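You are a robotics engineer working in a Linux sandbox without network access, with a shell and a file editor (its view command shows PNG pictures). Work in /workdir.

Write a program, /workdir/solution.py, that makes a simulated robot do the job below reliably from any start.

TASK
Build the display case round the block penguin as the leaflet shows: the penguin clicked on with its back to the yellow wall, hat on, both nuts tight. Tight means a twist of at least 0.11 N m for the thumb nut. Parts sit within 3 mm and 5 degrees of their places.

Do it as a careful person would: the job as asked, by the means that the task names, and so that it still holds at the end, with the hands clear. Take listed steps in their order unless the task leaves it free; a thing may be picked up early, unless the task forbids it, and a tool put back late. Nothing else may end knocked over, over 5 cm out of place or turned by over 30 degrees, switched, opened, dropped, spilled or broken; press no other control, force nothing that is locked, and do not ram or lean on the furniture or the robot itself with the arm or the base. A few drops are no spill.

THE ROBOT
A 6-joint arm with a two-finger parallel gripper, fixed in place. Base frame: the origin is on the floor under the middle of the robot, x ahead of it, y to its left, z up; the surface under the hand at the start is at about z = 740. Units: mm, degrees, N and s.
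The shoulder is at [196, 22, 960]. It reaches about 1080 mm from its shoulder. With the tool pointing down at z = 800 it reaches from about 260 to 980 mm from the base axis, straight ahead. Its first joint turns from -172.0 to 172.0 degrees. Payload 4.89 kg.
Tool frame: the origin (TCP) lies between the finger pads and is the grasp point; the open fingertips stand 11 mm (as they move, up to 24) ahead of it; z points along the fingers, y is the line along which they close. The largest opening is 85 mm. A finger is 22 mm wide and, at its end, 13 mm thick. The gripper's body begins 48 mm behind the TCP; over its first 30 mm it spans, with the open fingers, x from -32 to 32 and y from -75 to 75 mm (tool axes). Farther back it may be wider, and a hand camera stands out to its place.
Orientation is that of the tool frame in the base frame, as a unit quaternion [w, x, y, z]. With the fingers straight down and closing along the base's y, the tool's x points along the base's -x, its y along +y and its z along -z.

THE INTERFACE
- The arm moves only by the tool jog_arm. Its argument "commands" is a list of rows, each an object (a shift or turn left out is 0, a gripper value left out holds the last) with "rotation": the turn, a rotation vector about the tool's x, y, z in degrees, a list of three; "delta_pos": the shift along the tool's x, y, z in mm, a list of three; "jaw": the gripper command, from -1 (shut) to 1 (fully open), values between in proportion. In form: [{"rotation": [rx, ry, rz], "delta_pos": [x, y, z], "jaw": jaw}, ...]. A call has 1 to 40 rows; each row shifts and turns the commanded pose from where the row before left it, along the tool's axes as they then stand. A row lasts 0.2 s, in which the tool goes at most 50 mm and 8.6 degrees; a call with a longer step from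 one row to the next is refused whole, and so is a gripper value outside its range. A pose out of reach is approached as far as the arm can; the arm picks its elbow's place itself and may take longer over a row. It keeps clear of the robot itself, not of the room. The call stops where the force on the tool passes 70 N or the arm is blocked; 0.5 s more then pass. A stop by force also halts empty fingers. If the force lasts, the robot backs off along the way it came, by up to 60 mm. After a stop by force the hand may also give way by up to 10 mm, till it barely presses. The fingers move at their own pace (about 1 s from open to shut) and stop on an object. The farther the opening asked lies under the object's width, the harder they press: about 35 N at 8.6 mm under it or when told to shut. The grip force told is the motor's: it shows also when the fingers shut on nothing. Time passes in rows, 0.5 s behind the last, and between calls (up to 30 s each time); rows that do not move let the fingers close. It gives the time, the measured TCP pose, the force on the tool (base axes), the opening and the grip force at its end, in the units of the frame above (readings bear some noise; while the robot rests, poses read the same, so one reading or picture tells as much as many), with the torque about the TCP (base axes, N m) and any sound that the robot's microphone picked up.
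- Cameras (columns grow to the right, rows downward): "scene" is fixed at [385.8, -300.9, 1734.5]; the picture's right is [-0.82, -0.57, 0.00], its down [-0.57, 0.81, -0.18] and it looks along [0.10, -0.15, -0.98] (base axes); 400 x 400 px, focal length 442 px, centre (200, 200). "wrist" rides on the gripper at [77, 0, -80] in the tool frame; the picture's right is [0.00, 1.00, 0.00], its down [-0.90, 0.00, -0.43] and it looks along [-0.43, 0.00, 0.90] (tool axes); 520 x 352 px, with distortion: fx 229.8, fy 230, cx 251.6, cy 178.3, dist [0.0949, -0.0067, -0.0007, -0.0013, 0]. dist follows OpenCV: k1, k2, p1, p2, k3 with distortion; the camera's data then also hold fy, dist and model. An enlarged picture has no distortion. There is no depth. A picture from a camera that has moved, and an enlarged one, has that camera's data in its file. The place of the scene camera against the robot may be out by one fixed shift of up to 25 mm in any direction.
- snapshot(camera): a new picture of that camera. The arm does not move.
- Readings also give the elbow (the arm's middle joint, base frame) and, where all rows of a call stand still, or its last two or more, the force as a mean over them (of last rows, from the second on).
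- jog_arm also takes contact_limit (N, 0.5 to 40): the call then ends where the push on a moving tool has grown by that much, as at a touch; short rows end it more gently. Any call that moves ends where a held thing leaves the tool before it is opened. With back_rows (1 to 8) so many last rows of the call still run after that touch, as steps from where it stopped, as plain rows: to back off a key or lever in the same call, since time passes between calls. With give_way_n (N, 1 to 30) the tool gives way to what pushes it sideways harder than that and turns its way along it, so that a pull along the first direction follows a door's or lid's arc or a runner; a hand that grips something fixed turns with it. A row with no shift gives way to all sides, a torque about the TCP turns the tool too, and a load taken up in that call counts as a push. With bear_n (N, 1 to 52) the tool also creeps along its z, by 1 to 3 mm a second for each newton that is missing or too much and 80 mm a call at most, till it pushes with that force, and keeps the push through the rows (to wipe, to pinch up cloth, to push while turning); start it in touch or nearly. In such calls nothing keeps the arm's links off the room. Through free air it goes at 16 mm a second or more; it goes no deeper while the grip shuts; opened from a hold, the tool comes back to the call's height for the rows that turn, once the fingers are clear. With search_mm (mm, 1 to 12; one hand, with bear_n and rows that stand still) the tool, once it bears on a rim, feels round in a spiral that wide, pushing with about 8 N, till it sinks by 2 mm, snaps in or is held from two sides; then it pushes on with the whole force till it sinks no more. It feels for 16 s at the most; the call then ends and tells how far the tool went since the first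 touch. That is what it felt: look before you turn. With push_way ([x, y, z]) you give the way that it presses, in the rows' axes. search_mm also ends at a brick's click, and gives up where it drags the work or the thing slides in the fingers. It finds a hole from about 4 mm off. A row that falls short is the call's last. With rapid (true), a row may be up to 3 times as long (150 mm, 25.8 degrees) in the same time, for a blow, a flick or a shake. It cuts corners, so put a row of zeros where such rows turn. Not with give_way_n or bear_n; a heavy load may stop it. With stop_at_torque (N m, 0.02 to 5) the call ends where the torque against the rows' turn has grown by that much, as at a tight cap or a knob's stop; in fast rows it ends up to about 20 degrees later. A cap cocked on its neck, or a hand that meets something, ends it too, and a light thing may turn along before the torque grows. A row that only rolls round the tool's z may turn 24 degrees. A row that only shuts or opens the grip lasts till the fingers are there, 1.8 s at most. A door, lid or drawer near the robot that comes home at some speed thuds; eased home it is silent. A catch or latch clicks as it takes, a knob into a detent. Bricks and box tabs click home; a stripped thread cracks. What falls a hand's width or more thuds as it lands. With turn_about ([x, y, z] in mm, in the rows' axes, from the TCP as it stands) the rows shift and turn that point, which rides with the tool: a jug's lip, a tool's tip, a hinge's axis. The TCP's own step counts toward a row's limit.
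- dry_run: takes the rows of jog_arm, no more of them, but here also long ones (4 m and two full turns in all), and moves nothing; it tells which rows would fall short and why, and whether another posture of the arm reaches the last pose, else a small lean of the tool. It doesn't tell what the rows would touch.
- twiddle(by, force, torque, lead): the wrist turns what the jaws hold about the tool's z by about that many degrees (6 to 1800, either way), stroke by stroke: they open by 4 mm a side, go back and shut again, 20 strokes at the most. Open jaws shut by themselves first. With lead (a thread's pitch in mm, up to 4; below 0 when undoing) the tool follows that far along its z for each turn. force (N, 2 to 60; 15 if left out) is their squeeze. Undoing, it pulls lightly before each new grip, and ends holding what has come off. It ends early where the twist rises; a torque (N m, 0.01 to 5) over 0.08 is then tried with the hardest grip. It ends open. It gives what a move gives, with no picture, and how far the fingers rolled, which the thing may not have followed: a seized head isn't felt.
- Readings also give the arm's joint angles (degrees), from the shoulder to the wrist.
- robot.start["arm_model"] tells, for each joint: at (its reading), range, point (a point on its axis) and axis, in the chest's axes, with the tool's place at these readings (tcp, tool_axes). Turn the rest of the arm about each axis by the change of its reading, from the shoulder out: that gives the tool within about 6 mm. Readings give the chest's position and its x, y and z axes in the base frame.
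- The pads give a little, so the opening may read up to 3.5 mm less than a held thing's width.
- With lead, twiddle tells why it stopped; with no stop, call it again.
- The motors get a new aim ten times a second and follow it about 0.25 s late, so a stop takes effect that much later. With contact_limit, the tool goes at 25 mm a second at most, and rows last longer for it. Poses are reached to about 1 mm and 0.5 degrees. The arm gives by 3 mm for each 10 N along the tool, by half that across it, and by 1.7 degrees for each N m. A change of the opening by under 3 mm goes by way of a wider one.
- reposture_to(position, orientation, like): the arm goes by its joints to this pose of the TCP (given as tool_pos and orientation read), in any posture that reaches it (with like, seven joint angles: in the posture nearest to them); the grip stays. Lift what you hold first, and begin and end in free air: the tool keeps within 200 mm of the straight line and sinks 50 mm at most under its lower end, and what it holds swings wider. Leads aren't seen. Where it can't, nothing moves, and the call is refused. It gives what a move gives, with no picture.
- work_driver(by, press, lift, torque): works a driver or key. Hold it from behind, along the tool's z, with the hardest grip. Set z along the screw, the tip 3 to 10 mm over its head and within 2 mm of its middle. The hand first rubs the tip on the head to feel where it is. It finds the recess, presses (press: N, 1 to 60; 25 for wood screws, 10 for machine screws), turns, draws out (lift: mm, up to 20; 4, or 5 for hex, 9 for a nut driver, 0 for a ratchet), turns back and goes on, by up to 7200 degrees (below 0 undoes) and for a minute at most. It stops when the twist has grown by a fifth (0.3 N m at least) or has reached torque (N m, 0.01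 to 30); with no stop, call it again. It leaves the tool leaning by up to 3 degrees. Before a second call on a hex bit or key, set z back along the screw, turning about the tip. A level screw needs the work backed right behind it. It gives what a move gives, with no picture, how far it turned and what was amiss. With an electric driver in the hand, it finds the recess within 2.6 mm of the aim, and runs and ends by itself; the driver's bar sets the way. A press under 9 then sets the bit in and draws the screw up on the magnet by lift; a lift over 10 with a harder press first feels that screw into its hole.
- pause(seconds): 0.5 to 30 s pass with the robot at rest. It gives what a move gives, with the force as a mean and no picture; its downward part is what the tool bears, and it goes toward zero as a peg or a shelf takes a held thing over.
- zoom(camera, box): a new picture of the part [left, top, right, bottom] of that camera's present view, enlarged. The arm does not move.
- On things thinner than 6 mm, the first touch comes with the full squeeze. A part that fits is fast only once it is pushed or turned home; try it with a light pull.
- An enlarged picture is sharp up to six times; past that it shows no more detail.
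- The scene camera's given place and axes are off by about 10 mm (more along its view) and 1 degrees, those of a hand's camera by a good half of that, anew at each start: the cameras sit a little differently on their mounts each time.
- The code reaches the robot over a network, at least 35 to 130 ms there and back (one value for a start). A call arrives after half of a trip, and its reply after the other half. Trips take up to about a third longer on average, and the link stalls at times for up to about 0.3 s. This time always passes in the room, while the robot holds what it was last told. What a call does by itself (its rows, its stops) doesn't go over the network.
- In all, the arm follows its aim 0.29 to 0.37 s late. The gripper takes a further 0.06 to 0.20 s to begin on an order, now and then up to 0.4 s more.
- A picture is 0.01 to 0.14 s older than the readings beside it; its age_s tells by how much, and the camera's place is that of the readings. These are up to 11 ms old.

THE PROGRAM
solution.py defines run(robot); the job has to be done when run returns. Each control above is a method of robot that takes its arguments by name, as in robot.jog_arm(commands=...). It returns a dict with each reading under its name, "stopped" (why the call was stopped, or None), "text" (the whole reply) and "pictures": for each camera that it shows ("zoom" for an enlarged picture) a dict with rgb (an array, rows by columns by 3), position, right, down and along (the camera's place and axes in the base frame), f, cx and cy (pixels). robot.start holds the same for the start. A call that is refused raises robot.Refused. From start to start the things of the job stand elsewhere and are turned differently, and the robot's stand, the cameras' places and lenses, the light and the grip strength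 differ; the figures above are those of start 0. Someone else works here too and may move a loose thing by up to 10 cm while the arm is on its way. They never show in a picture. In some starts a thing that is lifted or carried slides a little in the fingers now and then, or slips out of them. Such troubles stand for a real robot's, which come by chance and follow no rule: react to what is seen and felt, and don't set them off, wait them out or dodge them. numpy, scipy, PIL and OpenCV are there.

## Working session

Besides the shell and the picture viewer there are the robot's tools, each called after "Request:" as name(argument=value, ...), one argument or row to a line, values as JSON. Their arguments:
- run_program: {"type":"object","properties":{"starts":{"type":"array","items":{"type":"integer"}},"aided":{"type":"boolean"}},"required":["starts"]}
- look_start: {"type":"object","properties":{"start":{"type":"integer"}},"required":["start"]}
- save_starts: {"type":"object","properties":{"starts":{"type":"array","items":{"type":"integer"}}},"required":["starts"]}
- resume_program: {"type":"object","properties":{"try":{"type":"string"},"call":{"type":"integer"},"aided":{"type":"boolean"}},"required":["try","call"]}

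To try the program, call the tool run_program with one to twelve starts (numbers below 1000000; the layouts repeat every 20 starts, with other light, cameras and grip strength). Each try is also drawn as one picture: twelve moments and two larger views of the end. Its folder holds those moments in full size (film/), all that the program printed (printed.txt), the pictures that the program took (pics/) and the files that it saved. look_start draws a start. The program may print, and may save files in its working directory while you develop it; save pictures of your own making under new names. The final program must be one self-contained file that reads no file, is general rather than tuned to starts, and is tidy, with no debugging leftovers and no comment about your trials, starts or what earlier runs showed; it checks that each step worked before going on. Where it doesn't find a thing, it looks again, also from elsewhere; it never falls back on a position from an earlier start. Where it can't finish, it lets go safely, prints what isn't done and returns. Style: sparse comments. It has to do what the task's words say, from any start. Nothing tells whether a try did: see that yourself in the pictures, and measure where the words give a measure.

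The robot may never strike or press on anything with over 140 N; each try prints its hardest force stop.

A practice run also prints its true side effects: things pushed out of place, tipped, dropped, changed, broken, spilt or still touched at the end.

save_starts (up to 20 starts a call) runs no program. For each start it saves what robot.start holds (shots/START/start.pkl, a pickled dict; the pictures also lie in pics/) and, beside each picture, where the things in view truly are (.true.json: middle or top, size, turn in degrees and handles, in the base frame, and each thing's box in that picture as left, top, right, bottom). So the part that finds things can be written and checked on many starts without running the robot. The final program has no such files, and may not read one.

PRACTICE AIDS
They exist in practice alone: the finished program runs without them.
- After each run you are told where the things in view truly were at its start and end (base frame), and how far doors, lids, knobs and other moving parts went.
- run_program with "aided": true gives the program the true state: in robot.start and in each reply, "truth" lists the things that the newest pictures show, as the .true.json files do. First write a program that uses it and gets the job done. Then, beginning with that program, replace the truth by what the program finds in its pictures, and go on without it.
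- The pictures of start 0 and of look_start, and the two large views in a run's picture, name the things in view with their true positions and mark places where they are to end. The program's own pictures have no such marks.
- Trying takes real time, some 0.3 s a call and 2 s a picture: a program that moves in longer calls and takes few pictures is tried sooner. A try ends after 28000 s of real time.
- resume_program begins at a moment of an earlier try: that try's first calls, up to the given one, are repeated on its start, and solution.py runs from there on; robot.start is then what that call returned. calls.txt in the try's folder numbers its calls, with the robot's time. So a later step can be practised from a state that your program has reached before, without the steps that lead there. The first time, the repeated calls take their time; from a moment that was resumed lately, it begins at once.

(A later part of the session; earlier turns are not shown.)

Request:
run_program(
  starts=[3,4,5],
  aided=true,
)

```text
start 3: the program ran to its end; ended at 1533 s after 587 calls; force stops 0; side effects: none; picture: runs/028_start3/film.png
truly, at the start (base frame, mm): case plinth middle [637.0, -474.0, 815.0], turned 93.0 degrees; corner post middle [365.0, -496.0, 798.0], turned -135.0 degrees; corner post middle [315.0, -546.0, 798.0], turned -135.0 degrees; acrylic pane middle [636.0, -216.0, 797.0], turned -135.0 degrees; acrylic pane middle [675.0, -256.0, 797.0], turned -135.0 degrees; acrylic pane middle [714.0, -295.0, 797.0], turned -135.0 degrees; case lid middle [427.0, -658.0, 761.0], turned 147.0 degrees; block penguin middle [540.0, -577.0, 786.0], turned 126.0 degrees; red bobble hat middle [452.0, -448.0, 760.0], turned -132.0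 degrees; thumb nut middle [500.0, -302.0, 755.0], turned -59.0 degrees; thumb nut middle [424.0, -396.0, 755.0], turned 48.0 degrees; case work board middle [570.0, -434.0, 754.0], turned -135.0 degrees
truly, at the end (base frame, mm): case plinth middle [637.0, -473.0, 815.0], turned 93.0 degrees; corner post middle [686.0, -517.0, 818.0], turned -176.0 degrees; corner post middle [681.0, -425.0, 818.0], turned -89.0 degrees; acrylic pane middle [639.0, -520.0, 817.0], turned -177.0 degrees; acrylic pane middle [848.0, -361.0, 749.0], turned -134.0 degrees; case lid middle [637.0, -474.0, 881.0], turned 93.0 degrees; thumb nut middle [500.0, -302.0, 755.0], turned -59.0 degrees; thumb nut middle [686.0, -517.0, 880.0], turned -56.0 degrees; case leaflet middle [781.0, -632.0, 873.0], turned -138.0 degrees; case work board middle [570.0, -434.0, 754.0], turned -135.0 degrees
penguin: TEST DROP
hat: TEST DROP
left post: TEST DROP
left pane: TEST DROP
right pane: TEST DROP
STUCK there is no place to put the right pane down
front pane: TEST DROP
left nut: TEST DROP
Not done: ['right pane', 'right nut']
cpu 351 wall 1479 pics 157

start 4: the program ran to its end; ended at 2024 s after 731 calls; force stops 0; side effects: case pane1 on the floor; picture: runs/028_start4/film.png
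truly, at the start (base frame, mm): case plinth middle [477.0, -371.0, 815.0], turned -69.0 degrees; corner post middle [284.0, -515.0, 798.0], turned -135.0 degrees; corner post middle [235.0, -564.0, 798.0], turned -135.0 degrees; acrylic pane middle [555.0, -234.0, 797.0], turned -135.0 degrees; acrylic pane middle [594.0, -273.0, 797.0], turned -135.0 degrees; acrylic pane middle [633.0, -312.0, 797.0], turned -135.0 degrees; case lid middle [454.0, -619.0, 761.0], turned 32.0 degrees; block penguin middle [352.0, -490.0, 786.0], turned -67.0 degrees; red bobble hat middle [709.0, -317.0, 760.0], turned -135.0 degrees; thumb nut middle [594.0, -474.0, 755.0], turned -137.0 degrees; thumb nut middle [710.0, -438.0, 755.0], turned -4.0 degrees; black two-by-four brick middle [839.0, 98.0, 746.0], turned -135.0 degrees; black two-by-four brick middle [883.0, 7.0, 746.0], turned -133.0 degrees; black two-by-four brick middle [876.0, 63.0, 746.0], turned 43.0 degrees
truly, at the end (base frame, mm): case plinth middle [477.0, -371.0, 815.0], turned -69.0 degrees; acrylic pane middle [495.0, -415.0, 817.0], turned -158.0 degrees; case lid middle [477.0, -372.0, 881.0], turned -69.0 degrees; red bobble hat middle [670.0, -325.0, 760.0], turned -127.0 degrees; thumb nut middle [594.0, -474.0, 755.0], turned -137.0 degrees; thumb nut middle [705.0, -502.0, 752.0], turned 49.0 degrees; case leaflet middle [657.0, -687.0, 873.0], turned -138.0 degrees; case work board middle [490.0, -452.0, 754.0], turned -135.0 degrees
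penguin: TEST DROP
hat: TEST DROP
hat: the hat is no longer where it was
hat: the hat is no longer where it was
hat: the hat is no longer where it was
hat: the hat is no longer where it was
hat: the hat is no longer where it was
hat: the hat is no longer where it was
hat: the hat is no longer where it was
hat: the hat is no longer where it was
STUCK the hat could not be fitted
left post: TEST DROP
left pane: TEST DROP
STUCK the left pane was not found
right pane: TEST DROP
front pane: TEST DROP
left nut: TEST DROP
left nut: the left nut cannot be grasped
left nut: the left nut cannot be grasped
left nut: the left nut cannot be grasped
left nut: the left nut cannot be grasped
left nut: the left nut cannot be grasped
left nut: the left nut cannot be grasped
left nut: the left nut cannot be grasped
left nut: the left nut cannot be grasped
STUCK the left nut could not be fitted
Not done: ['hat', 'left pane', 'left nut', 'right nut']
cpu 881 wall 2106 pics 214

start 5: the program ran to its end; ended at 442 s after 171 calls; force stops 0; side effects: none; picture: runs/028_start5/film.png
truly, at the start (base frame, mm): case plinth middle [410.0, -269.0, 815.0], turned 107.0 degrees; corner post middle [276.0, -348.0, 798.0], turned -136.0 degrees; corner post middle [225.0, -396.0, 798.0], turned -136.0 degrees; acrylic pane middle [552.0, -73.0, 797.0], turned -136.0 degrees; acrylic pane middle [590.0, -113.0, 797.0], turned -136.0 degrees; acrylic pane middle [628.0, -153.0, 797.0], turned -136.0 degrees; case lid middle [372.0, -528.0, 761.0], turned 83.0 degrees; block penguin middle [488.0, -434.0, 786.0], turned 69.0 degrees; red bobble hat middle [592.0, -289.0, 760.0], turned -42.0 degrees; thumb nut middle [678.0, -252.0, 755.0], turned 56.0 degrees;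 thumb nut middle [466.0, -136.0, 755.0], turned 157.0 degrees; case work board middle [482.0, -289.0, 754.0], turned -136.0 degrees
truly, at the end (base frame, mm): case plinth middle [410.0, -269.0, 815.0], turned 107.0 degrees; corner post middle [276.0, -348.0, 798.0], turned -136.0 degrees; corner post middle [225.0, -396.0, 798.0], turned -136.0 degrees; acrylic pane middle [552.0, -73.0, 797.0], turned -136.0 degrees; acrylic pane middle [590.0, -113.0, 797.0], turned -136.0 degrees; acrylic pane middle [628.0, -153.0, 797.0], turned -136.0 degrees; case lid middle [372.0, -528.0, 761.0], turned 83.0 degrees; block penguin middle [515.0, -396.0, 780.0], turned -4.0 degrees; red bobble hat middle [592.0, -289.0, 760.0], turned -42.0 degrees; thumb nut middle [678.0, -252.0, 755.0], turned 56.0 degrees; thumb nut middle [466.0, -136.0, 755.0], turned 157.0 degrees; case work board middle [482.0, -289.0, 754.0], turned -136.0 degrees; case leaflet middle [695.0, -486.0, 873.0], turned -134.0 degrees
penguin: TEST DROP
CRASH TypeError: can't multiply sequence by non-int of type 'numpy.bool'
cpu 160 wall 474 pics 53
```

```bash
cd /workdir && export OMP_NUM_THREADS=1 && tail -6 runs/028_start5/log.txt | cut -c1-200; cat > s2.sh <<'E'
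python3 sm.py $1 | sed -e 's/ [mPhI][6-9][0-9]\b//g; s/ [mPhI]100//g; s/!f[0-9]*([^)]*)/!/g; s/!\+/!/g; s/\[[0-9]*\]\( \|$\|!\)/\1/g' | cut -c1-${2:-420}
E
sh s2.sh 028; cut -d'|' -f1,3 o2.txt
```

```text
    spots = self.spots_round(apply(part.T, part.model.centre), 29, 3.5, part.fallen)
  File "solution.py", line 963, in spots_round
    return np.vstack([spots] + [spots + [0, 0, FLOOR - 2], spots[on_case] + [0, 0, LID_TOP]] * fallen)
                               ~~~~~~~~~~~~~~~~~~~~~~~~~~~~~~~~~~~~~~~~~~~~~~~~~~~~~~~~~~~~~~^~~~~~~~
TypeError: can't multiply sequence by non-int of type 'numpy.bool'

== 028_start3 ['camera p=[ 3.55 -7.62 -0.47] r=[-0.23 -0.42  0.38] True']
 SURVEY SURVEY
  penguin: ( - thud) ** insert TEST DROP** RECOVER HUNT m42! m44! m37! EXAMINE m57! m38!<-0 0 -6 0 -0 -0> (L12 snap)
  hat: P56 ( - thud) ** insert TEST DROP** RECOVER HUNT! EXAMINE! {4.0 open 51 at [ 0. 16.  3.] lean 113} SET_DOWN[131]<0 -6 4 -3 -0 0>! (L3) EXAMINE {7.4 open 51 at [ 0. 10. 24.] lean 34} P57<0 3 1 -0 -0 0>! (L8) (L16)! (L8) (L16)<-0 -1 -1 2 -0 -0>!<0 0 -0 -6 0 0>! (L8) (L16)!<0 -3 -1 4 -0 -0><-0 2 1 -3 0 0>! (L12) (L20 snap)
  left post: ( - thud) ** insert TEST DROP** RECOVER HUNT EXAMINE (L4)
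  right post:<0 -0 -2 -0 -0 0> (L4)
  left pane: ( - thud) ** insert TEST DROP** RECOVER HUNT EXAMINE {0.3 open 85 at [ 0. 19. 89.] lean 67} SET_DOWN (L3) EXAMINE (L4)
  right pane: ( - thud) ** insert TEST DROP** RECOVER HUNT! m38! m34! m44! EXAMINE {-0.7 open 85 at [ 0. 19. 73.] lean 67}! SET_DOWN (L4)
  front pane: ( - thud, thud) ** insert TEST DROP** RECOVER HUNT EXAMINE! {-1.4 open 85 at [ 0. 20. 90.] lean 58} (L3) SET_DOWN! (L3) EXAMINE! (L4)!
  lid: (L8)
  left nut: ( - thud) ** insert TEST DROP** RECOVER HUNT EXAMINE (L4) tw1060 tw900 tw241T
== 028_start4 ['camera p=[-0.86  3.39  0.74] r=[-0.35 -0.47  0.05] True']
 SURVEY SURVEY
  penguin: ( - thud) ** insert TEST DROP** RECOVER HUNT m46! m48! EXAMINE! (L12 snap)
  hat: ( - thud) ** insert TEST DROP** RECOVER HUNT! EXAMINE! {8.8 open 51 at [-0. -2. 29.] lean 8} P34 ** pick the hat is no longer where it was** RECOVER EXAMINE! P22! ** pick the hat is no longer where it was** RECOVER EXAMINE! {10.8 open 51 at [-0. -2. 27.] lean 8} P35 ** pick the hat is no longer where it was** RECOVER EXAMINE m57! {10.8 open 51 at [-0. -2. 27.] lean 8} P34 ** pick the hat is no longer where it 
  left post: ( - thud) ** insert TEST DROP** RECOVER HUNT EXAMINE (L4)
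  right post:
  left pane: ( - thud) ** insert TEST DROP** RECOVER HUNT m57! m59! m58! m52! HUNT! m51! EXAMINE m56! m56! m30! m25! HUNT m50! EXAMINE m53! m56! m57! m56! m53! HUNT HUNT m54! m51! m56! EXAMINE m23! m40! m59! m39! m48! HUNT! m53! EXAMINE m26! m35! m52! m54! m49! HUNT HUNT! EXAMINE m38! m44! m37! m39! HUNT! m29! m43! m36! EXAMINE m30! m55! HUNT HUNT
  right pane: ** insert TEST DROP** RECOVER HUNT! m57! EXAMINE! (L4)
  front pane: ( - thud) ** insert TEST DROP** RECOVER HUNT! m49! m40! EXAMINE! m29! (L4)
  lid: (L8)
  left nut: ( - thud) ** insert TEST DROP** RECOVER HUNT! EXAMINE m49! m51! m51! m48! m49! RECOVER HUNT! EXAMINE m52! m51! m55! RECOVER HUNT! EXAMINE m59! m58! RECOVER HUNT! EXAMINE m54! m54! m55! m56! RECOVER HUNT! EXAMINE! RECOVER HUNT! EXAMINE m49! m56! m53! m52! m53! RECOVER HUNT! EXAMINE m57! RECOVER HUNT! EXAMINE m42! RECOVER
== 028_start5 ['camera p=[ 4.55  1.71 -9.8 ] r=[ 0.22 -0.05  0.04] True']
 SURVEY SURVEY
  penguin: ( - thud) ** insert TEST DROP** RECOVER HUNT m58! m39! m37! m25! EXAMINE m18! m17! SURVEY EXAMINE m40! m47! m45! SURVEY EXAMINE m5! m15! m12! m15! m10! SURVEY EXAMINE m11! m20! m13! m18! m14! HUNT m26! m22! m22! m25! HUNT m34! m40! m25! m35! EXAMINE m24! m27! m18! m23! m24! HUNT! m48! m46! m43! EXAMINE! m38! m39! {-3.2 open 51 at [-17.   0.  23.] lean 101} P48! SET_DOWN[157]<-2 0 0 -0 -0 -0>! (L3) EXAMINE
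start3 16 left pane | 0.85/375 e1 tilt 90/90 [w80 r1 23>23 up -0.0] [w80 r8 23>67 up 1.0] [w3 r8 0>0 SEAT] 16s 24s
start3 23 right pane | 0.86/441 e1 tilt 90/90 [w80 r6 0>0 up -0.0] [w80 r8 23>67 up 1.0] [w3 r8 0>0 SEAT] 21s 29s
start3 30 front pane | 0.96/470 e1 tilt 77/77 [w80 r8 13>0 up -0.0] [w80 r8 32>58 up 1.0] [w3 r8 0>0 SEAT] 4s 8s
start4 16 left pane | 0.91/538 e0 tilt 84/96 [w80 r8 30>23 up -0.0] [w80 r8 23>67 up 1.0] [w3 r8 0>0 SEAT] 15s 19s
start4 23 right pane | 0.94/491 e1 tilt 83/96 [w80 r8 31>23 up 0.0] [w80 r8 23>67 up 1.0] [w3 r8 0>0 SEAT] 11s 19s
start4 30 front pane | 0.81/337 e1 tilt 85/95 NO GRIP 7s 16s
start5 16 left pane | 0.91/429 e1 tilt 35/35 [w80 r7 23>58 up 1.0] [w3 r8 0>0 SEAT] 32s 35s
start5 26 front pane | 0.98/503 e1 tilt 4/3 [w3 r5 4>0 SEAT] 1s 8s
start8 16 left pane | 0.62/210 e254 tilt 75/2 12s
start8 23 right pane | 0.90/297 e1 tilt 90/90 NO GRIP 8s 20s
start8 30 front pane | 0.92/302 e1 tilt 90/90 NO GRIP 6s 13s
```

```bash
cd /workdir && ls && wc -l src/*.py && cat mk.sh && cat edit.py
```

```text
base.py
dbg.py
dev.py
e1.py
e10.py
e11.py
e12.py
e13.py
e14.py
e2.py
e20.py
e21.py
e22.py
e23.py
e24.py
e25.py
e26.py
e3.py
e4.py
e5.py
e6.py
e7.py
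e8.py
e8a.txt
e9.py
ed.py
ed_post.txt
edit.py
eh.py
es.py
g1.py
g2.py
g3.py
g4.py
log.txt
m.py
mk.sh
mount0.pkl
o1.txt
o2.txt
pics
runs
s2.sh
shots
sl.sh
sm.py
solution.py
src
src_019
src_023
src_026
src_old
start0
t1.py
t10.py
t11.py
t12.py
t13.py
t2.py
t3.py
t4.py
t5.py
t6.py
t7.py
t8.py
t9.py
t_boards.py
t_common.py
t_j.py
t_setup.py
tab.py
truth.py
v
  161 src/a_geom.py
  106 src/b_models.py
  186 src/c_fit.py
  188 src/d_find.py
  150 src/e_arm.py
  378 src/f_bench.py
  467 src/g_job.py
 1636 total
cd /workdir; cat src/[a-g]_*.py "$@" > solution.py; python3 -m pyflakes solution.py 2>/dev/null; python3 -c "compile(open('solution.py').read(),'s','exec')"
def sub(path, old, new, n=1):
    s=open(path).read(); assert s.count(old)>=1, (path, old); open(path,'w').write(s.replace(old,new,n))
def between(path, a, b, new):
    s=open(path).read(); i=s.index(a); j=s.index(b,i) if b else len(s); open(path,'w').write(s[:i]+new+s[j:])
A,B,C,D,E,F,G=['/workdir/src/'+n+'.py' for n in 'a_geom b_models c_fit d_find e_arm f_bench g_job'.split()]
```

```bash
cd /workdir && cat src/g_job.py
```

```text
# ---------------------------------------------------------------- the job

class Pinch:
    """Two opposite faces of a part, by their half length and span of height, and where to take them."""

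    def __init__(self, headings, width, half, span, tips, asides=(), cost=0.0):
        self.headings, self.width, self.tips, self.cost = headings, width, tips, cost
        self.asides = [0] + [s * x for x in asides for s in (-1, 1)]
        self.face = lattice(np.linspace(-half, half, 13), np.linspace(*span, 25)).reshape(-1, 3)[:, [0, 2, 1]]


SQUARE, ROUND = range(0, 360, 90), range(0, 360, 15)
PINCHES = {
    PENGUIN: [Pinch((90, 270), 33, 16, (43, 66), (45.5, 50), [6]),
              Pinch((0, 180), 33, 16, (10, 66), (55.5, 20), [6], 4)],
    HAT: [Pinch(SQUARE, 33, 16, (0, 18), (3.5, 6, 9, -1), [6])],
    POST: [Pinch(SQUARE, 18, 8, (0, 100), (64, 76, 82), [4])],
    PANE: [Pinch((0, 180), 3, 40, (0, 99), (71, 78), [15]), Pinch((0, 180), 3, 40, (0, 99), (71, 82, 55), [30], 5)],
    LID: [Pinch(ROUND, 26, 1, (5, 27), (8.5, 14))],
    NUT: [Pinch(ROUND, 22, 1, (4, 14), (3.3, 6), [5]),
          Pinch(range(0, 360, 45), 22, 1, (4, 14), (9.2, -7.6), [1.4, 2.6, 5], 4)]}
LEANS = [0] + [s * a for a in (8, 16, 24, 34, 45, 56, 67, 79, 90, 101, 113, 124, 135, 146) for s in (-1, 1)]
STEEPEST = 68.0
NUDGES = [(0, 0), (0, 0), (1.2, 0), (-1.2, 0), (0, 1.2), (0, -1.2)]
BRICKS, BRICK_SQUEEZE, FULL_SQUEEZE_MM = (PENGUIN, HAT), 24.0, 8.6
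TWIST, LEAD, PANE_WIDTH = 0.17, 1.5, 80


class Grip:
    """A pose of the hand in a part's frame, and the part's width there."""

    def __init__(self, pose, width, cost):
        self.pose, self.width, self.cost = pose, width, cost


@functools.cache
def grips(model):
    """All grips that lay the pads well on the part, the plainest first."""
    found = []
    for pinch in PINCHES[model]:
        reach = tip_reach(pinch.width)
        for (k, z), x, lean in itertools.product(enumerate(pinch.tips), pinch.asides, LEANS):
            G = shift(x, 0, z + 6) @ turn(y=lean) @ shift(z=reach - 6) @ DOWN
            P = apply(inv(G), pinch.face)
            covered = P[(np.abs(P[:, 0]) < 10) & (P[:, 2] < reach)]
            shut = clearance(hand_model(pinch.width + 3), turn(z=pinch.headings[0]) @ G, [(model, np.eye(4))], 1)
            if len(covered) and np.ptp(covered, axis=0).max() > 4.5 and shut > 0.5:
                cost = pinch.cost + 0.1 * min(abs(lean), 180 - abs(lean)) + (lean != 0) + 0.9 * (x != 0) + 2.0 * k
                found += [Grip(turn(z=heading) @ G, pinch.width, cost) for heading in pinch.headings]
    return sorted(found + edge_grips() * (model is PANE), key=lambda g: g.cost)


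def edge_grips():
    """A pane that lies flat is taken across its width, with a corner of each fingertip on the ground."""
    found = []
    for lean, z, side, heading in itertools.product((67, 58, 80, 90, 105), (86, 70, 54), (-1, 1), (90, 270)):
        x = 6 * np.sin(np.radians(lean)) + 11 * abs(np.cos(np.radians(lean))) + 3
        G = shift(side * x, 0, z) @ turn(y=side * lean) @ shift(z=tip_reach(PANE_WIDTH) - 6) @ DOWN
        found.append(Grip(turn(z=heading) @ G, PANE_WIDTH, 17 + abs(lean - 67) / 5 - z / 16))
    return found


def twins(model, T):
    """The poses that look alike: posts and panes are the same either way up, and a nut all round."""
    if model is NUT and 45 < tilt_of(T) < 135:
        return [T @ turn(z=np.degrees(np.arctan2(T[2, 1], T[2, 0])))]
    flipped = T @ shift(z=2 * model.centre[2]) @ turn(y=180)
    return [U for U in (T, flipped) if U[2, 2] > -0.5] if model in FAINT else [T]


def overlap(model, hold, width):
    """How far the fingertips reach over a part so held."""
    return tip_reach(width) - apply(hold, model.corners)[:, 2].min()


class Choice:
    def __init__(self, merit, opening, T=None, grip=None):
        """T is the part's pose, opening the hand's round it."""
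        self.merit, self.opening, self.T, self.grip = merit, opening, T, grip


class Job(Bench):
    def __init__(self, robot):
        super().__init__(robot)
        self.first_hold = self.width = None
        self.spare = []
        self.arm.grip(0)
        self.strength = self.arm.squeeze

    # ------------------------------------------------------------ planning

    def room(self, part, hand, T, width, margins, enough):
        """The best opening for the hand round the part at T, by the room that it leaves."""
        if lean_of(hand) > STEEPEST or not self.possible(hand, width):
            return None
        others, best = self.things(part), None
        back = hand @ shift(z=-overlap(part.model, inv(hand) @ T, width) - 12)
        if not self.possible(back, min(width + margins[0], OPEN)):
            return None
        for k, opening in enumerate(min(width + m, OPEN) for m in margins):
            model, room = hand_model(opening), enough
            if best and best.merit >= enough - k:
                break
            if not self.possible(hand, opening) or clearance(model, hand, [(part.model, T)], 1) < 0.9:
                continue
            for U in [hand] + [back, raised(hand, 25), raised(back, 40)] * int(lean_of(hand) > 5):
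                room = clearance(model, U, others, room)
            room = clearance(WRIST, self.arm.unrolled(hand[:3, 3], hand[:3, 2]), others, room + 10) - 10
            if room > 0.8 and (best is None or room - k > best.merit):
                best = Choice(room - k, opening)
        return best

    def seats(self, part):
        turns = [turn(z=yaw) for yaw in range(0, 360, SYMMETRY[part.model] * (2 if part.model is NUT else 1))]
        return [self.plinth.T @ part.seat @ U for U in turns]

    def free_spots(self, part):
        """The freest places on the board, well apart from each other, the best first."""
        spots = [self.board @ shift(*p) for p in lattice(range(-250, 251, 25), range(-100, 101, 25)).reshape(-1, 3)]
        room = np.array([clearance(part.model, T, self.things(part), 110) - gap(T, self.arm.aim) / 30 for T in spots])
        chosen = []
        for k in np.argsort(-room):
            if len(chosen) < 5 and room[k] > min(5, room.max() - 1) and all(gap(spots[k], T) > 70 for T in chosen):
                chosen.append(spots[k])
        return chosen

    def parking(self, part):
        """Free places where the part can stand upright."""
        if part.model is PANE:
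            free = [T for T in self.stations(PANE) if clearance(PANE, T, self.things(part)[1:], 5) > 4]
            return [T @ turn(z=yaw) for T in free for yaw in (0, 180)]
        return [T @ turn(z=yaw) for T in self.free_spots(part) for yaw in range(0, 360, 45)]

    def better_lies(self, part):
        """Free places where the part lies as it does now, but turned so that it can be stood up from there."""
        model, parking = part.model, self.parking(part)
        flat = frame(R=self.rest(model, twins(model, part.T)[0], 1e3)[:3, :3]) @ shift(*-model.centre)
        flat = raised(flat, -apply(flat, model.corners)[:, 2].min())
        lies = (spot @ turn(z=yaw) @ flat for spot in self.free_spots(part) for yaw in range(0, 360, 60))
        return list(itertools.islice((T for T in lies if self.best_grip(part, T, parking)), 4))

    def best_goal(self, part, hold, width, goals, on_plinth=False):
        best = None
        if hold[2, 2] > 0.1 and not on_plinth:  # taken from below, the part is laid on its side instead of upright
            side = max((turn(*s * 90 * hold[1, :3]) for s in (-1, 1)), key=lambda U: -(U @ inv(hold))[2, 2])
            side = raised(side, -apply(side, part.model.corners)[:, 2].min())
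            goals = [T @ side if T[2, 2] > 0.9 else T for T in goals if T[2, 2] < 0.9 or part.T[2, 2] < -0.6]
        for goal in goals:
            hand = goal @ inv(hold)
            if on_plinth and part.model is NUT and (lean_of(hand) > 4 or abs(hold[0, 3]) > 2):
                continue
            choice = self.room(part, hand, goal, width, (11, 7), 4)
            if choice:
                above = raised(hand, part.entry + 4)
                others = self.blockers(above, self.plinth, part) + [(part.model, above @ hold)]
                seen = on_plinth and self.sight(above, choice.opening, self.case(), self.plinth.T, others)
                roll = abs(self.arm.roll(hand)) / (60 if part.model is NUT and on_plinth else 200)
                merit = choice.merit + min(seen / 150, 1) - roll
                if best is None or merit > best.merit:
                    best = Choice(merit, choice.opening, goal)
        return best

    def best_grip(self, part, pose, goals, on_plinth=False):
        """The best grip that takes the part from that pose to one of the goals."""
        best = None
        for grip, T in itertools.product(grips(part.model), twins(part.model, pose)):
            if best and 13 - grip.cost < best.merit + 0.4:
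                break
            if on_plinth and lean_of(grip.pose) > STEEPEST:
                continue
            take = self.room(part, T @ grip.pose, T, grip.width, (18, 12, 7), 8)
            if take and (best is None or take.merit + 5 - grip.cost > best.merit + 0.4):
                put = self.best_goal(part, inv(grip.pose), grip.width, goals, on_plinth)
                if put and (best is None or take.merit + put.merit - grip.cost > best.merit):
                    best = Choice(take.merit + put.merit - grip.cost, take.opening, T, grip)
        return best

    def plan(self, part):
        """A grip that leads to the part's seat, or else to a place where it can be taken anew."""
        self.spare, best = [], self.best_grip(part, part.T, self.seats(part), True)
        for places in (self.parking, self.better_lies):
            if best is None:
                self.spare = places(part)
                best = self.best_grip(part, part.T, self.spare)
        return best

    # ------------------------------------------------------------ taking a part

    def pick(self, part, choice):
        arm, model, G, width = self.arm, part.model, choice.grip.pose, choice.grip.width
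        part.T = choice.T
        self.travel(part.T @ G @ shift(z=-overlap(model, inv(G), width) - 12), choice.opening)
        view = self.camera.shoot(apply(part.T, model.corners))
        fit = fit_edges(model, part.T, [view], [1, 1, 0, 0, 0, 0.7], 3, level_pivot(model, part.T),
                        self.blockers(view.hand, part))
        if not fit.good(0.4, 15):
            raise Failed(f'the {part.name} is no longer where it was')
        part.T = fit.T
        if not arm.move(part.T @ G, step=4, settle=2, contact_limit=6) and gap(arm.at, part.T @ G) > 2:
            raise Failed(f'the hand met something beside the {part.name}')
        if width == PANE_WIDTH:
            arm.move(shift(*-8 * np.sign(part.T[2, 1]) * part.T[:3, 1]) @ arm.aim, step=1, contact_limit=3)
        before = inv(arm.at) @ part.T
        arm.grip(width - FULL_SQUEEZE_MM * BRICK_SQUEEZE / self.strength if model in BRICKS else 0)
        if width == PANE_WIDTH:
            before = inv(arm.at) @ part.T
        self.held, self.width, self.hold = part, width, shift(*(before - inv(G))[:3, 3] * [1, 0, 1]) @ inv(G)
        if not self.holding():
            self.held = None
            arm.grip(choice.opening)
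            raise Failed(f'the fingers missed the {part.name}')
        view = self.camera.shoot(apply(part.T, model.corners))
        fit = self.fit_hold(view, view.hand @ self.hold, [0.8, 0.3, 0.1, 0.2, 0.15, 2 if model is LID else 0.5], 2.5)
        self.first_hold = self.hold = inv(view.hand) @ fit.T if fit.good(0.5, 15) else self.hold
        way = part.T[:3, 2] if tilt_of(part.T) < 5 and part.T[2, 2] > 0 else np.array([0, 0, 1])
        if not arm.move(shift(*way * 28) @ arm.aim, step=4, contact_limit=15):
            if self.holding():
                self.release(choice.opening)
            raise Failed(f'the {part.name} would not lift')

    def holding(self):
        return max(self.width - 3, 1.2) < self.arm.opening < self.width + 3 and self.arm.squeeze > 6

    def fit_hold(self, view, T, sigma, reach):
        pivot = inv(T) @ view.hand @ shift(z=8)
        return fit_edges(self.held.model, T, [view], sigma, reach, pivot, self.blockers(view.hand, self.held), None)

    def check_hold(self, view, doubt=False):
        """Finds whether the part has slid or swung in the fingers; a swing takes more to believe."""
        model, first, last = self.held.model, view.hand @ self.first_hold, view.hand @ self.hold
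        across = 0.12 + max(tilt_of(self.first_hold), lean_of(view.hand)) / 25
        starts = [last] + [raised(first, -d) for d in np.arange(4, overlap(model, self.first_hold, self.width), 7)]
        best = self.fit_hold(view, last, [0.1, 0.3, 0.3, 0.1, 0.1, 0.3], 1.5)
        for swing, gain in [(0.1, 1.1)] + [(3, 1.08 if doubt else 1.35)] * (model is not NUT):
            if best.share ** 2 * gain < 1:
                fit = max((self.fit_hold(view, T, [across, 0.3, 3, 0.2, swing, 0.5], 6) for T in starts), key=Fit.merit)
                best = fit if fit.merit() > gain * best.merit() else best
        if best.good(0.4, 12):
            self.hold = inv(view.hand) @ best.T
        return best

    # ------------------------------------------------------------ fitting a part

    def observe(self, doubt=False):
        """Takes a picture and brings the held part's and the plinth's poses up to date."""
        part = self.held
        if not self.holding():
            raise Failed(f'the {part.name} slipped out')
        view = self.camera.shoot(np.vstack([apply(self.arm.at @ self.hold @ U, part.model.corners)
                                            for U in (np.eye(4), shift(z=-12))] + [apply(self.plinth.T, PLINTH.corners)]))
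        self.check_hold(view, doubt)
        self.track_plinth([view])

    def offset(self, place):
        """The held part's pose in the frame of its place on the plinth."""
        return inv(self.plinth.T @ place) @ self.arm.aim @ self.hold

    def height(self, place):
        return (inv(self.plinth.T @ place) @ self.arm.at @ self.hold)[2, 3]

    def line_up(self, place, height, doubt):
        """Brings the held part's lower end over its place."""
        for _ in range(3):
            self.arm.move(raised(self.plinth.T @ place, height) @ inv(self.hold), step=3, settle=3, contact_limit=5)
            self.observe(doubt)
            miss = self.offset(place)
            if np.hypot(*miss[:2, 3]) < 0.7 and abs(miss[2, 3] - height) < 3 and np.linalg.norm(rotvec(miss)) < 1.2:
                return

    def sink(self, place, height, limit):
        """Lowers the held part to that height over its place; False if it met something first."""
        depth = self.offset(place)[2, 3] - height
        return self.arm.move(raised(self.arm.aim, -depth), step=4 if depth > 30 else 1.2, contact_limit=limit)

    def click_home(self, place):
        for limit in (12, 20, 28):
            if 'snap' not in self.arm.heard:
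                self.sink(place, -2 - limit / 3, limit)
        if 'snap' in self.arm.heard:
            return True
        self.observe()
        return self.height(place) < 1

    def slide_home(self, part, place):
        """Slides a post or pane down; its foot is leant outward, to pass the edge of the case's floor."""
        if not self.sink(place, FLOOR - BASE + 6, 8) and not self.sink(place, FLOOR - BASE + 6, 14):
            return False
        top = self.plinth.T @ shift(*part.seat[:2, 3], POST_TOP)
        upright = raised(self.arm.aim, FLOOR - BASE + 4 - self.offset(place)[2, 3])
        for angle in (0.4, 1.0, 1.8):
            lean = turn(*angle * np.cross(unit(part.seat[:3, 3] * [1, 1, 0]), [0, 0, 1]))
            self.arm.move(top @ lean @ inv(top) @ upright, step=2, contact_limit=10)
            self.sink(place, -3, 4)
            if self.height(place) < 2:
                break
        return True

    def enter(self, part, place):
        """Feels the part into its place and presses it home; False if it stands on a rim."""
        for limit in (8, 16) if part.model in BRICKS else (4, 8):
            self.sink(place, part.entry - 7.5, limit)
            if self.height(place) < part.entry - 3.5:
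                break
        else:
            return False
        if part.model in BRICKS:
            return self.click_home(place)
        if part.model is not LID:
            return part.model is NUT or self.slide_home(part, place)
        for limit in (8, 14):
            self.sink(place, -5, limit)
            if self.height(place) < 2.5:
                break
        return self.height(place) < 6

    def insert(self, part, goal):
        arm, place = self.arm, inv(self.plinth.T) @ goal
        self.travel(raised(goal, part.entry + 28 + 70 * (part.model is PENGUIN)) @ inv(self.hold))
        self.observe()
        for attempt, nudge in enumerate(NUDGES):
            self.line_up(place @ shift(*nudge), part.entry + 4, attempt > 0)
            if self.enter(part, place):
                return True
            free = arm.move(raised(arm.aim, part.entry + 4 - self.offset(place)[2, 3]), step=3, contact_limit=8)
            if part.model is NUT and not free and self.holding():  # the thread has caught it
                return True
        return False

    def release(self, opening):
        arm, part = self.arm, self.held
        if arm.force[2] > 4:
            arm.move(raised(arm.aim, arm.force[2] / 4), step=3)
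        part.T, self.held = arm.aim @ self.hold, None
        arm.grip(opening)
        arm.move(arm.aim @ shift(z=-overlap(part.model, self.hold, self.width) - 12), step=5, contact_limit=6)

    def set_down(self, part):
        arm = self.arm
        put = self.best_goal(part, self.hold, self.width, self.spare or self.parking(part))
        if put is None:
            raise Stuck(f'there is no place to put the {part.name} down')
        self.travel(raised(put.T, 50) @ inv(self.hold))
        for nudge in (0, 0, 1.3, -1.3, 2.6, -2.6, 4, -4):
            view = self.camera.shoot(np.vstack([apply(T, part.model.corners) for T in (arm.at @ self.hold, put.T)]))
            self.check_hold(view, True)
            goal = put.T @ shift(y=nudge) @ inv(self.hold)
            arm.move(raised(goal, 25), step=4, settle=2, contact_limit=5)
            arm.move(raised(goal, -4), step=1.5, contact_limit=3)
            if not self.holding():
                raise Failed(f'the {part.name} slipped out')
            if part.model is not PANE or tilt_of(put.T) > 20 or gap(arm.at, goal) < 10:
                self.release(put.opening)
                part.T, part.fallen = put.T, tilt_of(put.T) > 20
                return
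            arm.move(raised(arm.aim, 6), step=3)
        raise Failed(f'the {part.name} would not go into the rack')

    def round_nut(self, part, roll):
        """The hand's pose with its fingertips a little above the lid, round the nut's rod."""
        tcp = apply(self.plinth.T @ part.seat, [0, 0, 5.5 + tip_reach(22)])
        return self.arm.unrolled(tcp, DOWN[:3, 2]) @ turn(z=roll)

    def tighten(self, part):
        arm = self.arm
        for _ in range(6):
            arm.read(self.robot.twiddle(by=1200, force=15, torque=TWIST, lead=LEAD))
            arm.aim, self.held, part.T = arm.at.copy(), None, self.plinth.T @ part.seat
            tight = 'rose to the torque' in (arm.stopped or '')
            if tight or 'nothing' in (arm.stopped or ''):
                break
            arm.move(self.round_nut(part, arm.roll(arm.aim)), step=2, settle=2, contact_limit=5)
        arm.move(raised(arm.aim, 25), step=5, contact_limit=6)
        if not tight:
            part.fallen = True
            raise Failed(f'the {part.name} did not get tight')

    def inspect(self, part):
        """Whether the part is seen to sit in its place."""
        points = np.vstack([apply(p.T, p.model.corners) for p in (part, self.plinth)])
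        views = self.close_views(part.model, part.T, points, 6, part)
        self.track_plinth(views)
        seat = min(self.seats(part), key=lambda T: np.linalg.norm(rotvec(inv(T) @ part.T)))
        fit = fit_edges(part.model, seat, views, [0.7, 0.7, 2, 0.7, 0.7, 2], 4, others=self.blockers(None, part),
                        ground='board' if part.model is NUT else None)
        miss = inv(seat) @ fit.T
        part.placed = bool(fit.good(0.4, 15) and gap(seat, fit.T) < 2.5 and np.linalg.norm(rotvec(miss)) < 4.5)
        if part.placed:
            part.T = seat
        return part.placed

    def recover(self, part):
        arm = self.arm
        if self.held and not self.holding():  # it has fallen somewhere back along the way
            at = apply(arm.at @ self.hold, part.model.centre)
            back = (apply(part.T, part.model.centre) - at) * [1, 1, 0]
            self.held = None
            part.lose(at + back * min(1, 50 / (np.linalg.norm(back) + 1)))
        if self.aloft(arm.aim)[2, 3] > arm.aim[2, 3] + 1:
            arm.move(raised(arm.aim, 40) if self.held else arm.aim @ shift(z=-40), step=4, contact_limit=10)

    def attempt(self, part):
        if not self.held:
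            self.locate(part)
            miss = (inv(self.plinth.T @ part.seat) @ part.T)[:3, 3]
            if part.model is NUT and np.hypot(*miss[:2]) < 3 and abs(miss[2]) < 10:
                self.travel(self.round_nut(part, 0), 34)
                self.tighten(part)
                return self.inspect(part)
            if np.linalg.norm(miss) < 2.5 and self.inspect(part):
                return
            choice = self.plan(part)
            if choice is None:
                part.lose()
                raise Failed(f'the {part.name} cannot be grasped')
            self.pick(part, choice)
        put = self.best_goal(part, self.hold, self.width, self.seats(part), True)
        if put is None or not self.insert(part, put.T):
            return self.set_down(part)
        if part.model is NUT:
            self.tighten(part)
        else:
            self.release(put.opening)
        self.inspect(part)

    def assemble(self, part):
        moved = False
        for _ in range(9):
            try:
                if moved:
                    self.locate(self.plinth)
                moved = False
                self.attempt(part)
            except (Failed, self.robot.Refused) as trouble:
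                print(f'{part.name}: {trouble}')
                moved |= isinstance(trouble, Moved)
                self.recover(part)
            if part.placed:
                return
        raise Stuck(f'the {part.name} could not be fitted')

    def let_go(self):
        """Lays down what is held, on the freest part of the board, and lifts the hand clear."""
        arm, part = self.arm, self.held
        with contextlib.suppress(Failed, self.robot.Refused):
            if part and self.holding():
                spot = self.free_spots(part)[0]
                over = self.aloft(shift(*(spot - arm.aim @ self.hold)[:3, 3]) @ arm.aim)
                self.travel(over)
                arm.move(raised(over, -ALOFT - 40), step=4, contact_limit=4)
                self.release(self.width + 12)
            self.held = None
            arm.move(self.aloft(arm.aim), step=10, contact_limit=10)


def run(robot):
    job = Job(robot)
    try:
        job.take_stock()
        for part in job.parts:
            job.assemble(part)
        print('The case is built.')
    except (Failed, Stuck, robot.Refused) as trouble:
        if job.board is not None:
            job.let_go()
        print(f'Stopped: {trouble}. Not done:', ', '.join(p.name for p in job.parts if not p.placed))
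```

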